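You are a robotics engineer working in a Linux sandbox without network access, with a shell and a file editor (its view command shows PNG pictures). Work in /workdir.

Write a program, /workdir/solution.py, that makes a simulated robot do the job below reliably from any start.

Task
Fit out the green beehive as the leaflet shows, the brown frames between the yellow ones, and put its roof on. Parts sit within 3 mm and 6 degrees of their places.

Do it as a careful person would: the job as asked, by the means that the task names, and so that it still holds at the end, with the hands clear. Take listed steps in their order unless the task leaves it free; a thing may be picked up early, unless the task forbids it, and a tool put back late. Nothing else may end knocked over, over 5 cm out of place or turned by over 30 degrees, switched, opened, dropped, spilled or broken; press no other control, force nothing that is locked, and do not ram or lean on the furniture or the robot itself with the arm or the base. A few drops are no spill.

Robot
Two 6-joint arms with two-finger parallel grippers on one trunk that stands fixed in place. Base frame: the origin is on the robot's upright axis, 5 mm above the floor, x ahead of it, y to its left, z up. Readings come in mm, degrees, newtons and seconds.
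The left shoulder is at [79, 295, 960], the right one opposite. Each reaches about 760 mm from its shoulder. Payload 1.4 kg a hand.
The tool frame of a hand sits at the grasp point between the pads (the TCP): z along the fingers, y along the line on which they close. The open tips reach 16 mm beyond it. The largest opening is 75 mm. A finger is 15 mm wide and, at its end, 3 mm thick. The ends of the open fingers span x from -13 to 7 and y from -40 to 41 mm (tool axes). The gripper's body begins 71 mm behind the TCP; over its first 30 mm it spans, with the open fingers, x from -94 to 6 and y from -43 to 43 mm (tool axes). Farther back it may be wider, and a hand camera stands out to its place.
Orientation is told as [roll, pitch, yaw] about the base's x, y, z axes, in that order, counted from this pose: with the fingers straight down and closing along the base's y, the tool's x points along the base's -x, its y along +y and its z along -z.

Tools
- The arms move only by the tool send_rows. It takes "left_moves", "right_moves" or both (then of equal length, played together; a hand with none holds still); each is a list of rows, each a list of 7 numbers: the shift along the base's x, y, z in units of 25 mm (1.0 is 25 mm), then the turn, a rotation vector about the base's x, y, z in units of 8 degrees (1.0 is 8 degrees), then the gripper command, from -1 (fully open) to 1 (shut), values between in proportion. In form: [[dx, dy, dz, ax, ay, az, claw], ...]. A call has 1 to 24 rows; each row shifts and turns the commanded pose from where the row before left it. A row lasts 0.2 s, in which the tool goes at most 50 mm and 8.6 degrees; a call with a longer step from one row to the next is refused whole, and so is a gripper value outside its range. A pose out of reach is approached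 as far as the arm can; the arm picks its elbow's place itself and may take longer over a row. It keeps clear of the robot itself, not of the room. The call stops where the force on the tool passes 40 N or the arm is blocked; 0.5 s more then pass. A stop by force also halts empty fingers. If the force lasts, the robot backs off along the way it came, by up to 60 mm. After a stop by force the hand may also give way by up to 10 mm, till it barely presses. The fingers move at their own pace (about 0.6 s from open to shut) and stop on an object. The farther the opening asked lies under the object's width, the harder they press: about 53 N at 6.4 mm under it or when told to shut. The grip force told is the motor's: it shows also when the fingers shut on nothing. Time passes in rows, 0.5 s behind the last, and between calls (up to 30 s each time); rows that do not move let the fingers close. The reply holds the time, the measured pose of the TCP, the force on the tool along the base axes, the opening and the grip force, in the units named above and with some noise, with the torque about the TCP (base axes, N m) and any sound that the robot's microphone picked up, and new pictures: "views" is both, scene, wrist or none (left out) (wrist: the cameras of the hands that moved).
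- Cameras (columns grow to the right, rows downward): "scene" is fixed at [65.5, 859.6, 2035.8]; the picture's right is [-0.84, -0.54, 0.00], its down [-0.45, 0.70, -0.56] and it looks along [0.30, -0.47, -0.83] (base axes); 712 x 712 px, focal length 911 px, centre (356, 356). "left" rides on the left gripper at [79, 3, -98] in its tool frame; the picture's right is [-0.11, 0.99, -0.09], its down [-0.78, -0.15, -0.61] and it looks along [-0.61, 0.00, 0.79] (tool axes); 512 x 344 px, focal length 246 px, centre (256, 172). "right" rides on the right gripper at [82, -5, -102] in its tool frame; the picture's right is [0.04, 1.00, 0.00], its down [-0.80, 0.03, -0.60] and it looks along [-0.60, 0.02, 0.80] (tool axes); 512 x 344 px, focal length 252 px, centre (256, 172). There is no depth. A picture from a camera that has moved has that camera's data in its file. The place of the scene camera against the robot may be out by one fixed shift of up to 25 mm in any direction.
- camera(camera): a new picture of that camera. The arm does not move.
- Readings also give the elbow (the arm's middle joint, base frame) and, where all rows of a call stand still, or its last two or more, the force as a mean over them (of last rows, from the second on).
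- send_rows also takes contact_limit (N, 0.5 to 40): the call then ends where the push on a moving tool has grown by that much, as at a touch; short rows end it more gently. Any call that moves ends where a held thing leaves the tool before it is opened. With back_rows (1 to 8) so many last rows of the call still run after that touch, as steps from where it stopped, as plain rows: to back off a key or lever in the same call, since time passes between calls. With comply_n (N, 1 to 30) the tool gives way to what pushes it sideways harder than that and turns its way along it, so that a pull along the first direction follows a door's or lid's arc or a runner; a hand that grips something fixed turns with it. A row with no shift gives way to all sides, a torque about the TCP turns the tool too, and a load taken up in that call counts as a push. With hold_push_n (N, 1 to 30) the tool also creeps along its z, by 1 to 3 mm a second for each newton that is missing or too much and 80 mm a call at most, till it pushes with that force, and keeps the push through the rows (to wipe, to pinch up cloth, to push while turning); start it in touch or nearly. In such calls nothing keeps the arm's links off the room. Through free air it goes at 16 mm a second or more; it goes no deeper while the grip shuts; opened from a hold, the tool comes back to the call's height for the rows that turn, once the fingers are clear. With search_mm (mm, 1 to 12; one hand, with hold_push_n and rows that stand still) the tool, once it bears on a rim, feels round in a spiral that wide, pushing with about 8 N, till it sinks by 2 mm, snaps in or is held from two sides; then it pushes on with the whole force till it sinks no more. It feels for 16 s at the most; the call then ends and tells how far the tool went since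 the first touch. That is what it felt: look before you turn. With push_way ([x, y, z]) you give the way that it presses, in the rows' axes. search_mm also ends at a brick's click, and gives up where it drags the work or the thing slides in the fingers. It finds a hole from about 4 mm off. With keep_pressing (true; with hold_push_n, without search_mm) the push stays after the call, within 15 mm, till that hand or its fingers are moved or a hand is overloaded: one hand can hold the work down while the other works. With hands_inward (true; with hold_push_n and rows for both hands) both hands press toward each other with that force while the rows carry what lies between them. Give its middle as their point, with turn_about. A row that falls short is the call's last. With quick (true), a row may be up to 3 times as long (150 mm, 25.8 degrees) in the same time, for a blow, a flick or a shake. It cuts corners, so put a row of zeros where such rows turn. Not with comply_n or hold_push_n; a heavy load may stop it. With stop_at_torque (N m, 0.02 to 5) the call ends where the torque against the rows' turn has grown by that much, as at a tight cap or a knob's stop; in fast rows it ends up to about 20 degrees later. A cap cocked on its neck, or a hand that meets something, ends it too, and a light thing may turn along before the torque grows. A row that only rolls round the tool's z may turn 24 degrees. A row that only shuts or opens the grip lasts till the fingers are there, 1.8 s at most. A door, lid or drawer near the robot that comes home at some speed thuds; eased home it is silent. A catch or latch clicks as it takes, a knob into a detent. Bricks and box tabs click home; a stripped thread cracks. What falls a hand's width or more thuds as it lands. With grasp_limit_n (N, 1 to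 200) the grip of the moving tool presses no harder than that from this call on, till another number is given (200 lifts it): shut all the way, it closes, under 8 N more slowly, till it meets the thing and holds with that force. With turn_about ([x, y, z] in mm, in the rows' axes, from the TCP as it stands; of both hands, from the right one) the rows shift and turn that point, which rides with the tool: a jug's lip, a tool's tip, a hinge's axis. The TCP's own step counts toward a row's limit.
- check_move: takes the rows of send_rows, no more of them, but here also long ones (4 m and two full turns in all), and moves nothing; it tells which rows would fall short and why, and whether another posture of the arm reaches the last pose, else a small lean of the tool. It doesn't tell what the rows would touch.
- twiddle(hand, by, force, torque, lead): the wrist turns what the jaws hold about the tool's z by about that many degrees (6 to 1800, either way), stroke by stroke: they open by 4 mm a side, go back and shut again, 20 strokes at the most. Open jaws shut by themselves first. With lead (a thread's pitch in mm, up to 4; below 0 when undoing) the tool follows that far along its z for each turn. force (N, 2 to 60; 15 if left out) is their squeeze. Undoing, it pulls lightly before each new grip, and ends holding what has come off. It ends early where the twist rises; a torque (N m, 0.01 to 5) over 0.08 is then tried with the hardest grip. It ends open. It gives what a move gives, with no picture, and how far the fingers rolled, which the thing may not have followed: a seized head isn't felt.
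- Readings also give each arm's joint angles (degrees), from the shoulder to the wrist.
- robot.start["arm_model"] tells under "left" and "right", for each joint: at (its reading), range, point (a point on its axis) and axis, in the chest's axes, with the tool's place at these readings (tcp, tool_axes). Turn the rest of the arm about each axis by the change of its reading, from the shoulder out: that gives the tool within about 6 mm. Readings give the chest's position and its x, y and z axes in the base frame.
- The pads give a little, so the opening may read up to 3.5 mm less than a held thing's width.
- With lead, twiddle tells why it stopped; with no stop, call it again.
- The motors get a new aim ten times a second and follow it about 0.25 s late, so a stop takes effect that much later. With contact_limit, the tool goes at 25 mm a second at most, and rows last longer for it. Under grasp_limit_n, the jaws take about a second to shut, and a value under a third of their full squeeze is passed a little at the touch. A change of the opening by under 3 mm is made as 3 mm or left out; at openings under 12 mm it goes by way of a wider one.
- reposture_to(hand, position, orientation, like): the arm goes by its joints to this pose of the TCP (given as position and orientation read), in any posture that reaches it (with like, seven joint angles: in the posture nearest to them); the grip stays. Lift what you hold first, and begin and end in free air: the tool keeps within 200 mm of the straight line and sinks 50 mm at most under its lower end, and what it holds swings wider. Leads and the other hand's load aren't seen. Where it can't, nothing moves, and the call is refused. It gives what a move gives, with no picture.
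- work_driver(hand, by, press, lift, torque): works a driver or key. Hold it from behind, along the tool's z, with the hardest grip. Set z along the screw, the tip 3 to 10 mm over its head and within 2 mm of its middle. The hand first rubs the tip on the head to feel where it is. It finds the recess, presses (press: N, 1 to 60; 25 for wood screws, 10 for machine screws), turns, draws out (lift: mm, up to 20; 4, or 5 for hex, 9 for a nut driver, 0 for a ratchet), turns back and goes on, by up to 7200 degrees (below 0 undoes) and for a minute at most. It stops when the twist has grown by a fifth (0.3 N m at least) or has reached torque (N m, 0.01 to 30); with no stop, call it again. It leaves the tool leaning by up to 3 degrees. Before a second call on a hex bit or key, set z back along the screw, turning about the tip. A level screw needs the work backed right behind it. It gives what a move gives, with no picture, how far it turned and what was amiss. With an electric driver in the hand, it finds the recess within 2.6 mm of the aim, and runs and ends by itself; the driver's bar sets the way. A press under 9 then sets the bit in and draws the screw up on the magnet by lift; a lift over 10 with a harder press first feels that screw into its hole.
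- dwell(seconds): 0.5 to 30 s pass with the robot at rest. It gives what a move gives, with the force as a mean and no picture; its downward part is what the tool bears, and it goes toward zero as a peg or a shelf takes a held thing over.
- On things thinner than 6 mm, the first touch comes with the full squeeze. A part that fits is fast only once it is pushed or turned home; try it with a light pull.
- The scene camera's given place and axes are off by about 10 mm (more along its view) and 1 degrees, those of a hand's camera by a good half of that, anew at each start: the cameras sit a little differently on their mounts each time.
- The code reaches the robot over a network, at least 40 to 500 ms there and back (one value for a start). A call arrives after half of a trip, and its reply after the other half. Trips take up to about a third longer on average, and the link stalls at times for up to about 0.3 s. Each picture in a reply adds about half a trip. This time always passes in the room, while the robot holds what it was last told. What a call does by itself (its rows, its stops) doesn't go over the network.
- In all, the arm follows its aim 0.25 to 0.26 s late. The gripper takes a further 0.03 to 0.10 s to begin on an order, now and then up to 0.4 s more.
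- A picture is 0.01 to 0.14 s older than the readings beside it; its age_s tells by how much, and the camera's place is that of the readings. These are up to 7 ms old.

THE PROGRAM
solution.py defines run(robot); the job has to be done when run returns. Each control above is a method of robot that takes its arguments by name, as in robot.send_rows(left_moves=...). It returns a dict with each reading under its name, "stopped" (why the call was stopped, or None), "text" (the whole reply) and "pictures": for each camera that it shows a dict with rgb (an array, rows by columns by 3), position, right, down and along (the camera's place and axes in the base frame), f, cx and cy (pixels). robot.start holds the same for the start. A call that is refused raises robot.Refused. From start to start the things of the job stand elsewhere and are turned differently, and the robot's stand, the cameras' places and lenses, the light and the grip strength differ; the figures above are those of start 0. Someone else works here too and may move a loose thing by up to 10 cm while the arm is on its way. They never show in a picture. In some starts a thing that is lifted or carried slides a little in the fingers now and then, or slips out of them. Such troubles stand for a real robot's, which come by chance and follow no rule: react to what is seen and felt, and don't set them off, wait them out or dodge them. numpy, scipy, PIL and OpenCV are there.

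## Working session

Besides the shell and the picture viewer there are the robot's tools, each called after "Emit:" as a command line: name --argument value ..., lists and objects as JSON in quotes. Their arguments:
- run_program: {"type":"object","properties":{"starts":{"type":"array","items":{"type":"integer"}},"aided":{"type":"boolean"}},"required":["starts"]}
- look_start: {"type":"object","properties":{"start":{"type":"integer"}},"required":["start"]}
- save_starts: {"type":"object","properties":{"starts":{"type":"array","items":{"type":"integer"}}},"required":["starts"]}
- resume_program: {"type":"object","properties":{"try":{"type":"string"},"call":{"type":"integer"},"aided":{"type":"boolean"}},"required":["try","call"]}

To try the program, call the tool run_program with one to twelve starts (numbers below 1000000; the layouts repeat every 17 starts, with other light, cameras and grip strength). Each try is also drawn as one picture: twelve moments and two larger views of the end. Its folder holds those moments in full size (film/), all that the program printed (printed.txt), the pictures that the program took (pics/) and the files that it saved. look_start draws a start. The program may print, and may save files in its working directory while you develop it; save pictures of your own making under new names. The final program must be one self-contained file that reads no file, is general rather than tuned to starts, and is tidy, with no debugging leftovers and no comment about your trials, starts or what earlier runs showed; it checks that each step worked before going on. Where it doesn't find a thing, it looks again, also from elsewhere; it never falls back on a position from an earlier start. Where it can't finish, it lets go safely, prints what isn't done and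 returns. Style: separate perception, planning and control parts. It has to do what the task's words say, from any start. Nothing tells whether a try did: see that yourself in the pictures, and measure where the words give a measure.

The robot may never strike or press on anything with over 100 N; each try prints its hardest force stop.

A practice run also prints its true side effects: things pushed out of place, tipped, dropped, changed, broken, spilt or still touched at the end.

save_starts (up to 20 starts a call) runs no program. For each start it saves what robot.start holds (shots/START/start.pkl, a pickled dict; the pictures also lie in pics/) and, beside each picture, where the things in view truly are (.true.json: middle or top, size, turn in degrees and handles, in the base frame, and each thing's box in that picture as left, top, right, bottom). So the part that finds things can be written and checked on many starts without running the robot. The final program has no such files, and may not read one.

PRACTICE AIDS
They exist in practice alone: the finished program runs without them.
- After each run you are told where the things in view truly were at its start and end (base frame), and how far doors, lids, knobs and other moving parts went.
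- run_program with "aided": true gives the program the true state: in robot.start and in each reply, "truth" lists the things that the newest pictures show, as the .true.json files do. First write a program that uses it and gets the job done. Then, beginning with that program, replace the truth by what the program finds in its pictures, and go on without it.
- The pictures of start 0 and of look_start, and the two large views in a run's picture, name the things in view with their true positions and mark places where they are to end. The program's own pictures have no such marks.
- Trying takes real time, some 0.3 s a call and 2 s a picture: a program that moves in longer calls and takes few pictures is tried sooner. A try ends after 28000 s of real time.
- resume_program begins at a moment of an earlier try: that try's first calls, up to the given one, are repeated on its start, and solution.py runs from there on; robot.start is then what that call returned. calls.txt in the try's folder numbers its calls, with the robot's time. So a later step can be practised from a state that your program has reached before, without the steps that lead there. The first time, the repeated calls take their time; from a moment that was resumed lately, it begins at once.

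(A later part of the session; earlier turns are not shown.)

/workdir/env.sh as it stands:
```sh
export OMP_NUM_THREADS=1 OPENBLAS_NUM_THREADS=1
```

```bash
cd /workdir; sed -n 1,130p src/e_planning.py
```

```text
# ======================================================================================================
# Planning: room to move
# ======================================================================================================

LINK_BALL_COUNT = sum(len(balls) for balls in LINK_BALLS.values())
UPPER_ARM_COUNT = len(LINK_BALLS[1])
OUTWARD = np.array([[np.cos(angle), np.sin(angle), -0.45] for angle in np.arange(-40, 61, 20) * DEG])


class Room:
    """Tells how near an arm, with what it holds, comes to anything else.

    `poses` overrides where things are (None: nowhere). `load` is the held thing and its pose in the tool.
    In transit the other arm counts too, and the height over the table counts only in part, which keeps
    the way above things that somebody may have moved.
    """

    FAR = 40.0

    def __init__(self, world, arm, gap, load=None, poses=None, in_transit=False):
        self.arm, self.gap = arm, gap
        poses = {**{thing: thing.pose for thing in world.known()}, **(poses or {})}
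        self.things = [(thing, inverse(pose)) for thing, pose in poses.items()
                       if pose is not None and not (load and thing is load[0])]
        self.load = carry(load[1], load[0].skin) if load else None
        self.trunk = carry(world.base.pose, TRUNK + [[-18], [18]])
        self.shoulder = carry(arm.foot.pose, np.outer((-60, -25, 5), Z))
        other = world.other(arm)
        self.other = other.balls(other.posture.joints, other.posture.gap) if in_transit else None
        self.height_share = 0.25 if in_transit else 1
        self.near_edge = world.table[:, 0].min() - 10
        # What stands behind the kit is unknown, so a leaning fence keeps the arm over the kit.
        self.fence = (np.vstack([world.table, (450, 600), (450, -600)]) @ OUTWARD[:, :2].T).max(0) + 70

    def from_things(self, points, radii):
        gaps = np.minimum(points[..., 2] * self.height_share, (self.fence - points @ OUTWARD.T).min(-1))
        gaps = np.minimum(gaps, outside(np.abs(points - self.trunk.mean(0)) - np.ptp(self.trunk, axis=0) / 2))
        gaps = np.minimum(gaps, self.FAR + radii)
        for thing, back in self.things:
            shape, local = thing.shape, carry(back, points) / thing.scale
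            near = (np.abs(local - shape.middle) - (shape.bounds[1] - shape.middle)).max(-1) * thing.scale < gaps
            gaps[near] = np.minimum(gaps[near], shape.distance(local[near]) * thing.scale)
        return gaps - radii

    def clearance(self, joints):
        """The least distance for each row of joint angles; bulky parts count as a little bigger."""
        middles, radii = self.arm.balls(joints, self.gap)
        bulky = radii > 13
        gaps = self.from_things(middles[:, UPPER_ARM_COUNT:], (radii + 4 * bulky)[UPPER_ARM_COUNT:]).min(1)
        hand = bulky & (np.arange(len(radii)) >= LINK_BALL_COUNT) | (np.arange(len(radii)) == LINK_BALL_COUNT)
        spots, sizes = middles[:, hand], radii[hand]
        if self.load is not None:
            load = carry(self.arm.frames(joints)[:, 6], self.load)
            gaps = np.minimum(gaps, self.from_things(load, 0).min(1))
            gaps = np.minimum(gaps, load[..., 0].mean(1) - self.near_edge)
            spots, sizes = np.concatenate([spots, load[:, ::4]], 1), np.r_[sizes, np.zeros(len(self.load[::4]))]
        own = np.concatenate([middles[:, :UPPER_ARM_COUNT], np.tile(self.shoulder, (len(joints), 1, 1))], 1)
        gaps = np.minimum(gaps, ball_gaps(spots, sizes, own, np.full(own.shape[1], 50)))
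        if self.other is not None:
            spots = np.concatenate([spots, middles[:, :LINK_BALL_COUNT]], 1)
            gaps = np.minimum(gaps, ball_gaps(spots, np.r_[sizes, radii[:LINK_BALL_COUNT]], *self.other))
        return gaps


def ball_gaps(middles, radii, other_middles, other_radii):
    squares = (middles ** 2).sum(-1)[..., None] + (other_middles ** 2).sum(-1)[..., None, :] \
        - 2 * middles @ other_middles.swapaxes(-1, -2)
    return (np.sqrt(np.abs(squares)) - radii[:, None] - other_radii).min((-1, -2))


def find_path(room, start, goal, random, margin):
    """Corners of a way through joint space that keeps the margin, except close to its ends; or None."""
    levers = np.array([550, 550, 400, 260, 200, 140])
    at_ends = np.minimum(room.clearance(np.array([start, goal])), margin) - 2

    def free_part(first, last):
        steps = np.linspace(first, last, int(length((last - first) * levers) / 20) + 2)
        needed = (at_ends + margin ** 2 / 5000 * length((steps[:, None] - [start, goal]) * levers)).min(1)
        return steps[np.logical_and.accumulate(room.clearance(steps) >= np.minimum(needed, margin))]

    def joins(first, last):
        steps = free_part(first, last)
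        return len(steps) > 0 and np.allclose(steps[-1], last)

    def nearest(tree, joints):
        return min(tree, key=lambda branch: length((branch[-1] - joints) * levers))

    def shortened(corners):
        last = next((i for i in range(len(corners) - 1, 1, -1) if joins(corners[0], corners[i])), 1)
        return corners if len(corners) == 1 else [corners[0]] + shortened(corners[last:])

    if joins(start, goal):
        return [start, goal]
    trees = [[start]], [[goal]]
    for attempt in range(300):
        spread = min(0.06 + 0.008 * attempt, 0.6)
        target = start + (goal - start) * random.random() + spread * (random.normal(size=6) - (0, 0.7, 0.7, 0, 0, 0))
        target = np.clip(target, JOINT_LOW + 4 * DEG, JOINT_HIGH - 4 * DEG)
        side = attempt % 2
        branch = nearest(trees[side], target)
        steps = free_part(branch[-1], target)
        if len(steps) > 1:
            trees[side].append(branch + [steps[-1]])
            halves = [trees[side][-1], nearest(trees[1 - side], steps[-1])]
            if joins(steps[-1], halves[1][-1]):
                return shortened(halves[side] + halves[1 - side][::-1])
    return None


def short_of_end(corners, distance):
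    """The way as far as where the tool comes within `distance` of its end; only its start if that is near."""
    end = link_frames(corners[-1])[6, :3, 3]
    for index in reversed(range(len(corners) - 1)):
        steps = np.linspace(corners[index], corners[index + 1], 40)
        far = steps[length(link_frames(steps)[:, 6, :3, 3] - end) > distance]
        if len(far):
            return corners[:index + 1] + [far[-1]] * bool(length(far[-1] - far[0]) > 8 * DEG)
    return corners[:1]


# ======================================================================================================
# Planning: the leaflet's steps
# ======================================================================================================

@dataclass
class Gate:
    """A narrow opening that a part enters at `distance` before its place.
```

```bash
cd /workdir; sed -n 126,607p src/e_planning.py
```

```text
@dataclass
class Gate:
    """A narrow opening that a part enters at `distance` before its place.

    The section that enters lies `depth` behind the part's leading face. It has `play` to either side
    along the two axes across the way. Over an open `porch` it enters higher by so much, and is then lowered.
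    """
    distance: float
    play: tuple
    depth: float = 0.0
    porch: float = 0.0


def ear_gates(depth):
    """A part that hangs by two ears passes the rim of the box, and then two pairs of spacers."""
    return Gate(23.5, (4, 1.3), depth), Gate(6.7, (1.1, 4), depth)


@dataclass(eq=False)
class Seat:
    """Where a part belongs on its host, and the straight way in, which is `depth` long.

    A part that runs in guides may wedge there. It leans from the wall within its play, to give the hand room.
    A part that stops short is pushed down with each of `pushes` newtons in turn.
    """
    part: str
    host: str
    place: tuple
    depth: float
    gates: tuple
    way_out: tuple = (0, 0, 1)
    guided: bool = False
    pushes: tuple = (0, 2, 5)

    @property
    def tight(self):
        return max(self.pushes) > 10

    def pose(self, world):
        host = world[self.host]
        return host.pose @ placed(np.multiply(self.place, host.scale)) @ turned(0, 2 * DEG * self.guided)

    def pose_for(self, part, world):
        """The seat's pose at the heading that is nearest to the part's."""
        return max(self.pose(world) @ HANDLING[self.part].turns, key=lambda pose: pose[:3, 0] @ part.pose[:3, 0])

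    def holds(self, part, world, allowance=2.5):
        """Whether the part sits in this seat."""
        miss = inverse(self.pose_for(part, world)) @ part.pose
        middle = part.shape.middle * part.scale
        turn = twist_of(miss)[3:] * (1, 1, HANDLING[self.part].headings < 3)
        return length(carry(miss, middle[None])[0] - middle) < allowance and length(turn) < 5 * DEG

    def has_taken(self, part, world):
        """Whether the part has passed the last gate."""
        misses = carry(part.pose, part.corners) - carry(self.pose_for(part, world), part.corners)
        way_out = unit(self.exit(world))
        return (misses @ way_out).max() < self.gates[-1].distance * part.scale - 2 * (1 + self.gates[-1].porch) \
            and length(np.cross(misses.mean(0), way_out)) < 4.5

    def exit(self, world):
        """From its place to where the part is clear of its host."""
        host = world[self.host]
        return host.pose[:3, :3] @ self.way_out * (self.depth * host.scale + 18)


SLIDE_WAY = dict(depth=38, gates=(Gate(37.4, (0.9, 1.1)),), guided=True, pushes=(0, 0.5, 2, 5))
PLUG_WAY = dict(depth=8.4, gates=(Gate(8.4, (0.85, 0.85)),), pushes=(2, 6, 12, 20, 25))
FRAME_GATES = (Gate(91.9, (6, 5)), *ear_gates(91.9))
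SEATS = [
    Seat('landing board', 'hive', (ENTRANCE_X, FRONT - 26, 7.8), 32.3, (Gate(32.3, (0.8, 3), porch=2.4),), (0, -1, 0),
         guided=True, pushes=(0, 0, 0)),
    Seat('entrance slide', 'hive', (ENTRANCE_X, FRONT - 2.4, 21.8), **SLIDE_WAY),
    Seat('vent slide', 'hive', (VENT_X, FRONT - 2.4, 21.8), **SLIDE_WAY),
    Seat('feeder', 'hive', (79.3, 0, 49), 93.5, (Gate(86, (4, 6)), Gate(70, (4, 3.8)), *ear_gates(70))),
    Seat('float', 'feeder', (0, 0, 4.3), 89, (Gate(79.4, (2.1, 2.5)),)),
    Seat('excluder', 'hive', (40.3, 0, 15.7), 127, (Gate(103.3, (5, 1.5)), *ear_gates(103.3))),
    Seat('brood frame', 'hive', (-21.9, 0, 27.1), 115.4, FRAME_GATES),
    Seat('brood frame', 'hive', (-56, 0, 27.1), 115.4, FRAME_GATES),
    Seat('honey frame', 'hive', (12.2, 0, 27.1), 115.4, FRAME_GATES),
    Seat('honey frame', 'hive', (-90, 0, 27.1), 115.4, FRAME_GATES),
    Seat('crown board', 'hive', (0, 0, 134.9), 7.6, (Gate(7.6, (1.3, 1.1)),)),
    Seat('feed bung', 'crown board', FEED_HOLE + (-0.9,), **PLUG_WAY),
    Seat('cell plug', 'crown board', CELL_HOLE + (-0.9,), **PLUG_WAY),
    Seat('roof', 'hive', (0, 0, 131.8), 29.2, (Gate(10.7, (2.4, 2.4)),)),
]


# ======================================================================================================
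# Planning: grasps and regrasps
# ======================================================================================================

@dataclass
class Pinch:
    """A place at which the pads can hold a part, the line on which they close, and the width there."""
    point: tuple
    across: np.ndarray
    width: float
    cost: float = 0.0


@dataclass
class Handling:
    """How a part can be held, at how many headings it is alike, its newtons, and whether it stands safely."""
    pinches: list
    headings: int
    weight: float
    stands: bool = True

    @property
    def turns(self):
        return turned(2, np.arange(self.headings) * 2 * np.pi / self.headings)


def bar_pinches(top, width):
    return [Pinch((0, y, top - 4.5), X, width, abs(y) / 25) for y in (0, -18, 18, -33, 33, -41, 41)] \
        + [Pinch((0, y, top - 6.8), Z, 13.6, 6) for y in (-58, 58)]


FRAME_PINCHES = bar_pinches(105.7, 17.8) + [Pinch((0, y, 60), X, 17.8, 3) for y in (-42, 42)]
SLIDE_PINCHES = [Pinch((0, -14, 52), X, 13.4), Pinch((0, 0, 51), X, 40, 1.5), Pinch((0, 0, 12), X, 40, 1.5),
                 Pinch((0, 0, 9), Y, 4.1, 0.5), Pinch((0, -10, 53), Y, 23.9, 0.5)]
HANDLING = {
    'hive': Handling([Pinch((x, FRONT + 3.3, 135), Y, 6.7, abs(x) / 20) for x in (-73, -39, -5, 28, 58)]
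                     + [Pinch((x, FRONT + 3.3, 141), Y, 6.7, 3) for x in (-39, -5, 28)], 1, 0),
    'rack': Handling([Pinch((x, 59.7, 106), Y, 8.6, abs(x) / 20) for x in (-76, -38, 0, 38, 76)]
                     + [Pinch((x, 59.7, 70), X, 9, 4) for x in (-92.5, 92.5)], 2, 0),
    'holder': Handling([Pinch((x, 4.9, 20), Y, 17.4, abs(x) / 20) for x in (-45, 0, 45)], 1, 0),
    'landing board': Handling([Pinch((0, -21, 17.5), X, 29.2), Pinch((0, -21.2, 16), Y, 9.6)]
                              + [Pinch((x, 0, 5), Y, 52, 6) for x in (-26, 26)], 1, 0.2),
    'entrance slide': Handling(SLIDE_PINCHES, 1, 0.15, stands=False),
    'vent slide': Handling(SLIDE_PINCHES, 1, 0.15, stands=False),
    'feeder': Handling([Pinch((22.2, y, 72), X, 2, abs(y) / 30) for y in (-15, 0, 15)]
                       + [Pinch((0, 58, 76.8), Z, 13.7, 6), Pinch((0, 36, 30), X, 46.4, 4)], 2, 0.75),
    'float': Handling([Pinch((0, 0, 67), turned(2, angle * DEG)[:3, 0], 11.8) for angle in range(0, 180, 15)], 2, 0.15),
    'excluder': Handling(bar_pinches(116.8, 12), 2, 0.35, stands=False),
    'brood frame': Handling(FRAME_PINCHES, 2, 0.7, stands=False),
    'honey frame': Handling(FRAME_PINCHES, 2, 0.85, stands=False),
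    'crown board': Handling([Pinch((0, 0, 19.5), X, 43.5), Pinch((0, 0, 19.5), Y, 15.3)], 1, 1.4),
    'feed bung': Handling([Pinch((0, 0, 19), X, 39.3)], 24, 0.15),
    'cell plug': Handling([Pinch((0, 0, 19), X, 30.5)], 24, 0.1),
    'roof': Handling([Pinch((x, 0, 52.5), Y, 16, x / 10) for x in (0, 15, 30)], 2, 3.6),
}


@dataclass
class Grip:
    """A hand at a part: the tool's pose in the part's frame, and the width between the pads."""
    arm: ArmModel
    tool: np.ndarray
    width: float
    cost: float = 0.0

    def resembles(self, other, spacing):
        return self.arm is other.arm and np.abs((self.tool - other.tool) / (1, 1, 1, 50)).max() < spacing

    def balls(self):
        """The open hand in the part's frame, with room to spare."""
        balls = gripper_balls(self.width + 12, self.arm.camera_mount[:3, 3])
        return carry(self.tool, balls[:, :3]), 1.4 * balls[:, 3]


@dataclass
class Move:
    """Take the part with `grip` and bring it to `pose`: into its seat, onto or along the table, or to a taker."""
    part: Thing
    grip: Grip
    pose: np.ndarray
    cost: float
    seat: Seat = None
    taker: Grip = None
    hauled: bool = False


def all_grips(arm, part):
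    grips = []
    for pinch in HANDLING[part.name].pinches:
        for across in (pinch.across, -pinch.across):
            down = -Z if abs(across[2]) < 0.5 else Y
            upright = placed(np.multiply(pinch.point, part.scale), np.c_[np.cross(across, down), across, down])
            grips += [Grip(arm, tool, pinch.width * part.scale, pinch.cost)
                      for tool in upright @ turned(1, np.arange(-180, 180, 4) * DEG) @ placed(-PAD_MIDDLE)]
    balls = {width: gripper_balls(width + 6, arm.camera_mount[:3, 3]) for width in {grip.width for grip in grips}}
    return [grip for grip in grips if (part.shape.distance(carry(grip.tool, balls[grip.width][:, :3]) / part.scale)
                                       * part.scale > balls[grip.width][:, 3]).all()]


def backed_off(tools, distance=45, rising=1.0):
    """Where open fingers are after they have left a part backward and upward, along their pads."""
    up = Z - tools[..., :3, 1] * tools[..., 2:3, 1]
    back = -tools[..., :3, 2] * (0.01 + tools[..., 2:3, 2] ** 2)
    return placed(distance * unit(rising * up + back)) @ tools


def posture_cost(joints):
    """Joints near their limits cost, and so does a stretched elbow, with which the arm cannot move finely."""
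    room, stretch = joint_room(joints) / DEG, np.maximum(0, 60 - joints[..., 2] / DEG)
    return np.where(room > 3, np.maximum(0, 16 - room) ** 2 / 50 + stretch ** 2 / 600, np.inf)


def in_sight(eye, points, scene, middles, radii):
    """Which points neither the things of the scene nor some balls hide from an eye."""
    rays, depths = unit(points - eye), length(points - eye)
    nearest = np.clip((middles - eye) @ rays.T, 0, depths)[..., None] * rays + eye
    past_balls = (length(nearest - middles[:, None]) > radii[:, None] + 4).all(0)
    return past_balls & (cast_rays(eye, rays, scene)[0] > depths - 3)


def cost_of(option):
    return option.cost


def least_cost(options):
    return min(map(cost_of, options), default=np.inf)


def varied(grips, spacing, count):
    """The cheapest grips of each arm, without those that are much like a cheaper one."""
    chosen = {grip.arm: [] for grip in grips}
    for grip in sorted(grips, key=cost_of):
        if len(chosen[grip.arm]) < count and not any(grip.resembles(other, spacing) for other in chosen[grip.arm]):
            chosen[grip.arm].append(grip)
    return sum(chosen.values(), [])


class Planner:
    """Chooses the hand and the grip for a part, and a regrasp where no one grip will do."""

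    REGRASP_COST = 5.0
    SET_DOWN = 30 * Z

    def __init__(self, world):
        self.world = world
        self.random = np.random.default_rng(0)
        self.failures = []  # the moves that went wrong
        self.first_poses = {}  # of the things that may still be hauled

    def order(self):
        """The seats in the leaflet's order. Its two slides share a step, so one that stands loose can go first."""
        def in_slot(seat):
            slide = self.world[seat.part]
            return slide.parent is None or abs(slide.local_pose[1, 3] - 4.9) < 4

        return SEATS[:1] + sorted(SEATS[1:3], key=in_slot) + SEATS[3:]

    def next_move(self, parts, seat):
        """The best Move toward the seat for one of the parts, or None."""
        givers = {part: self._givers(part) for part in parts}
        moves = [move for part in parts for move in self._into_seat(givers[part], part, seat)]
        if least_cost(moves) > self.REGRASP_COST + 4:
            part = min(parts, key=lambda part: least_cost(givers[part]))
            grips = self._grips(part)
            givers, last = varied(givers[part], 0.15, 40), self._into_seat(grips, part, seat)
            moves += self._regrasps(part, givers, last)
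            moves = moves or self._regrasps(part, givers, self._regrasps(part, varied(grips, 0.4, 120), last))
        return min(moves, key=cost_of, default=None)

    def put_away(self, part):
        """A Move that sets the held part on the table, or else on whatever is under it."""
        arm, holders = part.parent, self._givers(part)
        poses = placed(np.outer(np.arange(0, 400, 3), -Z)) @ part.pose
        joints = np.nan_to_num(arm.joints_for(poses @ holders[0].tool))
        gaps = Room(self.world, arm, arm.posture.gap, (part, part.local_pose)).clearance(joints)
        lowest = poses[max(np.argmin((gaps > 0) & (joint_room(joints) > 0)) - 1, 0)]
        return min(self._by_table(part, holders, holders), key=cost_of, default=Move(part, holders[0], lowest, 0))

    def picking_cost(self, part):
        return least_cost(self._givers(part))

    def placing_cost(self, part, seat):
        return least_cost(self._into_seat(self._grips(part), part, seat))

    def haul(self, things, rating):
        """A Move that hauls one of the things a little way, so that `rating` gives much less; or None."""
        options, enough = [], rating() - 2
        self.world.note_table()
        for thing in set(things) & set(self.first_poses):
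            for pose in self._places_near(thing):
                with self.world.supposing(thing, pose):
                    options.append((rating(), thing, pose))
        for cost, thing, pose in sorted(options, key=lambda option: option[0])[:10]:
            grips = varied(self._givers(thing), 0.15, 15) if cost < enough else []
            with self.world.supposing(thing, pose):
                moves = [Move(thing, grip, pose, grip.cost + self._rate_tools(
                    grip.arm, grip.width, (pose @ grip.tool)[None], thing, 0 * Z)[0], hauled=True) for grip in grips]
            if np.isfinite(least_cost(moves)):
                return min(moves, key=cost_of)
        return None

    def _places_near(self, thing):
        """Free poses a little way off, none of which has the thing much farther from where it first stood."""
        world, first, middle = self.world, self.first_poses[thing], placed(thing.middle)
        shifts = placed(turned(2, np.arange(0, 360, 30) * DEG)[:, :3, 0] * 36)
        poses = (shifts[:, None] @ middle @ turned(2, np.array([-14, 0, 14]) * DEG) @ inverse(middle) @ thing.pose)
        poses = poses.reshape(-1, 4, 4)
        strayed, strays = twist_of(inverse(first) @ thing.pose), twist_of(inverse(first) @ poses)
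        poses = poses[(length(strays[:, :3]) < max(40, length(strayed[:3]))) & (np.abs(strays[:, 5]) < 20 * DEG)]

        def tightness(pose):
            return max(-8, world.overhang(carry(pose, thing.corners)).max() - 25, *world.overlaps(thing, pose).values())

        now = max([-8, *world.overlaps(thing, thing.pose).values()])
        return [pose for pose in poses if all(tightness(step) < now + 2 for step in between(thing.pose, pose, 3)[1:])]

    def lift(self, part):
        """The way that frees a part from what it rests in."""
        for seat in SEATS:
            if seat.part == part.name and part.parent is self.world[seat.host]:
                return seat.exit(self.world)
        low = carry(part.pose, part.skin)[:, 2].min()
        tops = [carry(host.pose, host.corners)[:, 2].max() for host in part.stack[1:]]
        return Z * max(max(tops, default=0) - low + 16, 40)

    def opening(self, grip, part):
        """The gap at which the fingers have the most room, beside the part and beside its neighbours."""
        joints = grip.arm.joints_for(np.array([backed_off(part.pose @ grip.tool, way) for way in (0, 12, 30)]))
        gaps = np.minimum(grip.width + np.array([5, 8, 12, 16, 22]), FULL_GAP)
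        return max(gaps, key=lambda gap: min((gap - grip.width) / 2, 1 + np.nanmin(
            Room(self.world, grip.arm, gap, poses={part: None}).clearance(joints), initial=Room.FAR)))

    def _outlooks(self, room, spot, eyes, margin):
        """The free postures that put the arm's camera at one of the eyes, turned to the spot; and those eyes."""
        along = unit(spot - eyes)
        right = unit(np.cross(along, self.random.normal(size=eyes.shape)))
        cameras = placed(eyes, np.stack([right, np.cross(along, right), along], -1)) @ turned(0, -20 * DEG)
        joints = room.arm.joints_for(cameras @ inverse(room.arm.camera_mount))
        good = np.flatnonzero(joint_room(joints) > 5 * DEG)[:600]
        if len(good):
            good = good[room.clearance(joints[good]) > margin]
        return joints[good], eyes[good]

    def viewpoints(self, arm, spot, count=3):
        """High postures from which the arm's camera sees the spot, each from another side."""
        load = self.world.held_by(arm)
        room = Room(self.world, arm, arm.posture.gap, load and (load, load.local_pose), in_transit=True)
        eyes = spot * (1, 1, 0) + self.random.normal(size=(2500, 3)) * (130, 130, 30) + (-60, 0, 370)
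        joints, eyes = self._outlooks(room, spot, eyes, 35)
        scene, back = [(thing, thing.pose) for thing in self.world.known() if thing is not load], unit(eyes - spot)
        worth, chosen = back[:, 2] ** 2 * np.where(cast_rays(spot + 20 * Z, back, scene)[0] > 1e3, 1, 0.3), []
        while len(chosen) < count and worth.max(initial=0) > 0:
            chosen.append(joints[worth.argmax()])
            worth *= np.minimum(length(back - back[worth.argmax()]) / 0.8, 1)
        return chosen

    def lookout(self, move):
        """A posture from which the idle arm sees the part go into its seat across the other camera's view."""
        part, worker, arm = move.part, move.grip.arm, self.world.other(move.grip.arm)
        poses = placed(np.outer((0, 0.25, 0.6, 1), move.seat.exit(self.world))) @ move.pose
        tools = poses @ inverse(part.local_pose)
        middles, radii = worker.balls(np.nan_to_num(worker.joints_for(np.r_[tools, backed_off(tools[:1])])), FULL_GAP)
        room = Room(self.world, arm, arm.posture.gap, in_transit=True)
        room.other = np.vstack(middles[:, radii > 7]), np.tile(radii[radii > 7], len(middles))
        spot = carry(tools[1], PAD_MIDDLE[None])[0] - 25 * Z
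        backs = unit(self.random.normal(size=(9000, 3)) * (1, 1, 0.3) + 1.1 * Z)
        joints, eyes = self._outlooks(room, spot, spot + backs * self.random.uniform(200, 520, (9000, 1)), 32)
        aside = length(np.cross(unit(eyes - spot), unit((tools[1] @ worker.camera_mount)[:3, 3] - spot)))
        worth = aside ** 2 / np.maximum(length(eyes - spot), 200 + part.shape.radius)
        best = np.argsort(-worth)[:60]
        scene = [(thing, thing.pose) for thing in self.world.known() if thing is not part]
        points = carry(poses[1], part.shape.edge_points[::12] * part.scale)
        worth = [worth[i] * in_sight(eyes[i], points, scene, middles[1], radii).mean() for i in best]
        return joints[best[np.argmax(worth)]] if worth else None

    def _rate(self, grips, part, pose, way_out):
        """For each grip: the cost of moving the part between `pose` and `way_out`, and its best heading."""
        turns = HANDLING[part.name].turns
        tools = pose @ turns[:, None] @ np.array([grip.tool for grip in grips])
        costs = np.full(tools.shape[:2], np.inf)
        for arm, width in {(grip.arm, grip.width) for grip in grips}:
            some = np.array([grip.arm is arm and grip.width == width for grip in grips])
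            costs[:, some] = self._rate_tools(arm, width, tools[:, some].reshape(-1, 4, 4), part,
                                              way_out).reshape(len(turns), -1)
        return [(grip, grip.cost + cost, turn) for grip, cost, turn in zip(grips, costs.min(0), turns[costs.argmin(0)])
                if np.isfinite(cost)]

    def _rate_tools(self, arm, width, tools, part, way_out):
        shares = np.linspace(0, 1, 2 + int(length(way_out) / 45))
        joints = arm.joints_for(np.concatenate([placed(shares[:, None, None] * way_out) @ tools, [backed_off(tools)]]))
        costs = posture_cost(joints).max(0)
        some = np.isfinite(costs)
        if some.any():
            room = Room(self.world, arm, width + 3, poses={part: None})
            gaps = room.clearance(joints[:, some].reshape(-1, 6)).reshape(len(joints), -1)
            costs[some] += np.where(gaps.min(0) > -0.3, np.maximum(0, 6 - gaps.min(0)) ** 2 / 8, np.inf) \
                + np.maximum(0, 15 - gaps[-2:].min(0)) / 8
        looking_down = -(tools @ arm.camera_mount)[:, 2, 2]
        return costs + 2 * (0.8 - np.minimum(looking_down, 0.8)) ** 2

    def _wary(self, grip, part):
        """A grip costs the more, the more often its like has failed."""
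        count = sum(move.part is part and grip.resembles(move.grip, 0.25) for move in self.failures)
        return replace(grip, cost=grip.cost + count ** 2)

    def _grips(self, part):
        return [self._wary(grip, part) for arm in self.world.arms.values() for grip in all_grips(arm, part)]

    def _givers(self, part):
        """The grips with which the part can be taken from where it is."""
        if isinstance(part.parent, ArmModel):
            return [self._wary(Grip(part.parent, inverse(part.local_pose), part.parent.posture.gap + 1), part)]
        return [replace(grip, tool=turn @ grip.tool, cost=cost)
                for grip, cost, turn in self._rate(self._grips(part), part, part.pose, self.lift(part))]

    def _into_seat(self, grips, part, seat):
        pose = seat.pose(self.world)
        return [Move(part, grip, pose @ turn, cost, seat)
                for grip, cost, turn in grips and self._rate(grips, part, pose, seat.exit(self.world))]

    def _regrasps(self, part, givers, next_moves):
        """Moves of the givers after which one of the next moves can begin."""
        handling, moves = HANDLING[part.name], []
        takers = varied([replace(move.grip, cost=move.cost) for move in next_moves], 0.15, 3 + 36 // handling.headings)
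        takers = [replace(grip, tool=turn @ grip.tool) for grip in takers for turn in handling.turns]
        if givers and takers:
            moves = self._by_table(part, givers, takers) if handling.stands else []
            moves = moves or [move for arm in self.world.arms.values() for move in self._by_hand(
                part, [grip for grip in givers if grip.arm is arm], [grip for grip in takers if grip.arm is not arm])]
        return moves

    @staticmethod
    def _reach(grips, poses, retreats=(0,)):
        """The cost of the arm's posture for each pose of a part (rows) and each grip (columns)."""
        back = placed(np.outer(retreats, -Z))[:, None]
        return np.transpose([grip.cost + posture_cost(grip.arm.joints_for(poses @ grip.tool @ back)).max(0)
                             for grip in grips])

    def free_places(self, part):
        """Upright poses on the table that are clear of everything else, and how cramped each is."""
        world = self.world
        spots = grid(*(np.arange(low, high, 30) for low, high in WORK_AREA.T), [0])
        poses = placed(spots)[:, None] @ turned(2, np.arange(0, 360, 20) * DEG)
        poses = self.random.permutation(poses.reshape(-1, 4, 4))
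        outline = grid(*np.linspace(*part.shape.bounds[:, :2], 7).T, [3]) * part.scale
        poses = poses[world.overhang(poses[:, :3, 3]) < -20 - 0.15 * part.shape.radius]
        overhang, gaps = world.overhang(carry(poses, part.corners)).max(1), np.full(len(poses), 60.0)
        for thing in set(world.known()) - {part}:
            local = carry(inverse(thing.middle_pose) @ poses, outline)
            gaps = np.minimum(gaps, outside(np.abs(local) - np.ptp(thing.corners, axis=0) / 2).min(1))
        return poses[gaps > 18][:2500], ((60 - gaps) / 30 + np.maximum(overhang, 0) / 20)[gaps > 18][:2500]

    def _by_table(self, part, givers, takers):
        """Regrasps for which the part is set down."""
        poses, cramped = self.free_places(part)
        rough, moves = cramped + sum(self._reach(grips, poses).min(1) for grips in (givers, takers)), []
        for tried, i in enumerate(np.argsort(rough)[:min(60, np.isfinite(rough).sum())]):
            taking = [cost for _, cost, _ in self._rate(takers, part, poses[i], self.SET_DOWN)]
            moves += [Move(part, grip, poses[i] @ turn, cost + min(taking) + cramped[i] + self.REGRASP_COST)
                      for grip, cost, turn in taking and self._rate(givers, part, poses[i], self.SET_DOWN)]
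            if moves and tried > 8:
                break
        return moves

    def _by_hand(self, part, givers, takers):
        """Hand-overs in the free air between the arms."""
        if not givers or not takers:
            return []
        count = 1200 + 3000 // len(givers)
        draws = self.random.normal(size=(count, 6)) * (35, 50, 45, 0.7, 0.7, 0) + (375, 0, 230, 0, 0, 0)
        poses = moved(draws) @ turned(2, self.random.uniform(0, 2 * np.pi, count)) @ placed(-part.shape.middle)
        taking = self._reach(takers, poses, (0, 70)) + (length(draws[:, 3:]) + (draws[:, 2] - 200) / 80)[:, None]
        hands, moves = [taker.balls() for taker in takers], []
        for giver, giving in zip(givers, self._reach(givers, poses, (0, 70)).T):
            apart = np.array([ball_gaps(*giver.balls(), *hand) for hand in hands])
            costs = giving[:, None] + taking + np.where(apart > 2, np.maximum(0, 15 - apart) / 3, np.inf)
            for i in np.argsort(costs.min(1))[:4 + 60 // len(givers)]:
                taker = takers[costs[i].argmin()]
                if np.isfinite(costs[i].min()) and self._can_meet(part, poses[i], (giver, taker)):
                    moves.append(Move(part, giver, poses[i], costs[i].min() + self.REGRASP_COST, taker=taker))
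                    break
        return moves

    def _can_meet(self, part, pose, grips):
        arms = []
        for grip in grips:
            joints = grip.arm.joints_for(np.array([backed_off(pose @ grip.tool, way, 0) for way in (0, 70)]))
            room = Room(self.world, grip.arm, grip.width + 12, (part, inverse(grip.tool)))
            if room.clearance(joints).min() < 25:
                return False
            arms.append(grip.arm.balls(joints[0], grip.width + 12))
        return all(ball_gaps(middles[:LINK_BALL_COUNT], radii[:LINK_BALL_COUNT], *other) > 25
                   for (middles, radii), other in (arms, arms[::-1]))
```

```bash
cd /workdir; . ./env.sh; cat tmp/zoom.py; cat dev/st.py; cat dev/tr.py | head -70
```

```text
import sys; sys.path.insert(0,'/workdir/dev')
from st import *
name=sys.argv[1]; R=float(sys.argv[2]); ims=[]
for a in sys.argv[3:]:
    run,i=a.split(':'); W,pic,_=state(run.replace('_','_start'),int(i))
    t=min(W.named(name),key=lambda t:min(length(t.middle-a.pose[:3,3]) for a in W.arms.values())); s=carry(inverse(pic.pose),t.middle[None]); p=pic.pixels(s)[0]; r=R*pic.focal/s[0,2]; sc=min(190/r,9)
    im=overlay(W,pic,sc,mask=False); im=cv2.copyMakeBorder(im,400,400,400,400,0); c=((p+.5)*sc).astype(int)
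    if isinstance(pic.carrier,ArmModel): c=(pic.size*sc).astype(int)-c
    c=np.clip(c,-200,pic.size*sc+200).astype(int)+400; ims.append(im[c[1]-190:c[1]+190,c[0]-190:c[0]+190].copy())
tile(ims,min(4,len(ims)),labels=sys.argv[3:])
import sys,zlib,functools; sys.path.insert(0,'/workdir/dev')
from rp import *
@functools.cache
def load_run(run):
    d=glob.glob(f'/workdir/runs/{run}')[0]; L=pickle.load(open(d+'/log.pkl','rb')); notes={}
    files={c:sorted(glob.glob(f'{d}/pics/*_{c}.png'),key=lambda f:int(f.split('/')[-1].split('_')[0])) for c in('left','right','scene')}
    for _,_,r in L['calls']:
        if isinstance(r,dict):
            for c,p in r['pictures'].items(): p['file']=files[c].pop(0) if files[c] else None
    with open(d+'/notes.pkl','rb') as f:
        while True:
            try: n=pickle.load(f)
            except EOFError: break
            notes[n[0]]=n
    return d,L['calls'],notes,L['events']
def world_from(st):
    W=World(); n=len(st['mean']); W.belief.mean=st['mean'].copy(); c=np.zeros((n,n)); c[np.triu_indices(n)]=st['cov']; W.belief.cov=c+c.T-np.diag(np.diag(c))
    for t,(name,p,a,m) in zip(W.things,st['things']): t.name,t.anchor,t.misses=name,a,m; t.parent=None if p is None else W.arms[p] if isinstance(p,str) else W.things[p]
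    W.table=st['table']; W.scene_camera.anchor=st['scene']; W.scene_camera.parent=W.base
    for h,(j,g,p,m,*x) in st['arms'].items(): W.arms[h].posture=Posture(j,g,p,*x); W.arms[h].camera_mount=m
    return W
def picture_at(W,run,i):
    d,calls,notes,_=load_run(run); c,p=next(iter(with_rgb(d,i,calls[i][2])['pictures'].items()))
    E=Eyes.__new__(Eyes); E.world=W; E.palettes={}
    return E.develop({**p,'camera':c,'postures':{h:a.posture for h,a in W.arms.items()}})
def state(run,i,after=True):
    d,calls,notes,_=load_run(run); i=max(k for k in notes if k<=i); _,cam,st,mean,*x=notes[i]
    W=world_from(pickle.loads(zlib.decompress(st)))
    for h,q in (x[0].items() if x else ()): W.arms[h].posture=Posture(**q)
    pic=picture_at(W,run,i)
    if x: pic.surface_mean=x[1]
    if after: W.belief.mean=mean.copy()
    return W,pic,calls[i][2].get('truth')
def pictures_of(W,run,idx):
    d,calls,notes,_=load_run(run); out=[]; E=Eyes.__new__(Eyes); E.world=W; E.palettes={}
    for i in idx:
        if calls[i][0]!='camera': continue
        r=next(calls[k][2] for k in range(i,-1,-1) if isinstance(calls[k][2],dict) and 'left_position' in calls[k][2]); c,p=next(iter(with_rgb(d,i,calls[i][2])['pictures'].items()))
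        out.append(E.develop({**p,'camera':c,'postures':{h:Posture(read_joints(r,h),r[h+'_finger_gap']) for h in SIDES}})); out[-1].call=i
        pal=next((n[5] for n in notes.values() if n[1]==c and len(n)>5),None)
        if pal is not None: out[-1].surface_mean[2:]=pal[2:]
    return out
if __name__=='__main__':
    sc=float(sys.argv[1]); ims=[]
    for a in sys.argv[2:]:
        run,i=a.split(':'); W,pic,_=state(run.replace('_','_start'),int(i)); ims.append(overlay(W,pic,sc,mask=False))
    tile(ims,max(1,min(len(ims),int(1600/512/sc))),labels=sys.argv[2:])

_U = np.array([1, 1, 1, DEG, DEG, DEG])
_OUT = open('trace.txt', 'w', buffering=1)
def _p(*a): print(*a, file=_OUT)
def _f(v): return '[' + ' '.join(f'{x:.1f}' for x in np.ravel(v)) + ']'
def _miss(part, goal):
    m = placed(part.shape.middle * part.scale); return _f(twist_of(inverse(goal @ m) @ part.pose @ m) / _U)
def _now(): return round(next(c[2]['time'] for c in ROBOT.calls[::-1] if isinstance(c[2], dict) and 'time' in c[2]))
_W0 = _time.time()
def trace(what, *a):
    n = len(ROBOT.calls) - 1; tilt = lambda g: f"{g.arm.hand[0]}{np.degrees(np.arctan2(-g.tool[2,0],-g.tool[2,2])):.0f} w{g.width:.0f} {_f(carry(g.tool, PAD_MIDDLE[None]))}"
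    if what == 'nudge': EVENTS.append((n, what, a[0].name, a[1], a[2], a[3], a[0].joints - a[1], a[4]))
    elif a and isinstance(a[0], Insertion):
        o = a[0].offsets(a[1]); t = twist_of(inverse(a[0].seat.pose(a[0].hand.world)) @ a[0].part.pose @ inverse(a[0].goal) @ a[0].seat.pose(a[0].hand.world))[3:] / DEG
        EVENTS.append((n, what, SEATS.index(a[0].seat), o, t))
        _p(n, '   ', what, _f(o.mean(0)), _f(t), f'max {o[:, 2].max():.1f}', '' if 'lined' in what else LAST[0])
    elif what == 'move': m = a[0]; _p(n, 'MOVE', m and (m.part.name, tilt(m.grip), round(float(m.cost), 1), 'seat' if m.seat else tilt(m.taker) if m.taker else 'haul' if m.hauled else 'table'), 'cpu', round(_time.process_time()), 'sim', _now(), 'wall', round(_time.time() - _W0))
    elif what in ('before grasp', 'lifted'): _p(n, '  ', what, _f(twist_of(inverse(a[1].arm.pose) @ a[0].pose @ a[1].tool) / _U), 'gap', a[1].arm.posture.gap, LAST[0])
    elif what == 'seated': _p(n, '  SEATED', a[0].name, _miss(a[0], a[1].pose_for(a[0], a[2])), LAST[0])
    else: _p(n, what, *a)
    if what in ('move', 'SETBACK'): _dump()
LAST = ['']
_follow = Eyes._follow
def _logged_follow(self, pictures, needed):
    before = _zlib.compress(pickle.dumps(state_of(self.world)), 1); s = _follow(self, pictures, needed)
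    for p in pictures: NOTES.append((p.call, getattr(p.carrier, 'hand', 'scene'), before, self.world.belief.mean.copy(), {h: vars(q) for h, q in p.postures.items()}, p.surface_mean))
    LAST[0] = ' '.join(f'{t.name[:5]}:' + ','.join(f'{f[t].share*100:.0f}/{f[t].expected:.0f}' if t in f else '-' for f in s) for t in self.world.things if t in needed or support_for([t], s).under(.45))
    return s
_shoot, _develop = Eyes.shoot, Eyes.develop
def _shoot2(self, camera): return {**_shoot(self, camera), 'call': len(ROBOT.calls) - 1}
def _develop2(self, shot): p = _develop(self, shot); p.call = shot['call']; return p
Eyes.shoot, Eyes.develop = _shoot2, _develop2
Eyes._follow = _logged_follow
def state_of(W):
    ref = lambda p: None if p is None else p.hand if isinstance(p, ArmModel) else W.things.index(p)
    return dict(mean=W.belief.mean, cov=W.belief.cov[np.triu_indices(len(W.belief.mean))], things=[(t.name, ref(t.parent), t.anchor, t.misses) for t in W.things], table=W.table, scene=W.scene_camera.anchor,
                arms={h: (a.posture.joints, a.posture.gap, a.posture.play, a.camera_mount, a.posture.strain) for h, a in W.arms.items()})
```

```bash
cd /workdir; . ./env.sh; tmp/t 018_62 449 476 200; tmp/t 018_64 0 2000 160 | grep -n -i -A0 "float" | tail -12; python tmp/zoom.py float 70 018_62:453 018_62:454 018_62:460 018_62:462 018_62:464 018_62:471 018_62:473 018_62:475
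```

```text
449 centred [-0.5 0.4 1.5] [0.4 0.3 0.2] max 2.0 hive:74/350,80/408 float:11/6,-
454 examine 0.36/57 0.37/55
454 SEATED float [-0.5 -0.1 0.0 0.1 0.1 0.0] hive:77/463,80/446 feede:49/103,64/79 float:30/42,53/12
464 examine 0.27/72 0.31/60
465 sought float 0.31/60 False [ 583. -174. 96.]
475 examine 0.32/144 0.33/136
476 sought float 0.33/136 True [488. 159. 19.]
476 SEATED float [326.1 117.2 -79.2 114.9 -29.7 107.3] hive:77/572,78/369,75/278,82/501,82/385,81/302 feede:46/131,71/26,63/70,69/126,56/39,72/84 float:16/29,63/12,30/21,25/28,29/36,58/10
476 SETBACK the float does not sit right
476 MOVE ('hive', 'r28 w7 [-5.3 -70.4 142.4]', 0.8, 'haul')
88:381 sought float 0.22/74 False [514. 125. 88.]
--
90:392 sought float 0.23/163 True [681. -49. 26.]
91:392 SEATED float [-220.9 -94.7 -63.3 105.6 -69.5 -41.0] hive:76/397,82/448,79/311,75/552,79/444,76/281 feede:55/47,63/30,69/30,76/65,73/36,59/29 float:15/26,17/
92:392 SETBACK the float does not sit right
93:392 SETBACK no way to bring the float to its place
94:392 SETBACK no way to bring the float to its place
95:392 SETBACK no way to bring the float to its place
96:392 SETBACK no way to bring the float to its place
97:392 SETBACK no way to bring the float to its place
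98:392 SETBACK no way to bring the float to its place
99:392 SETBACK no way to bring the float to its place
```

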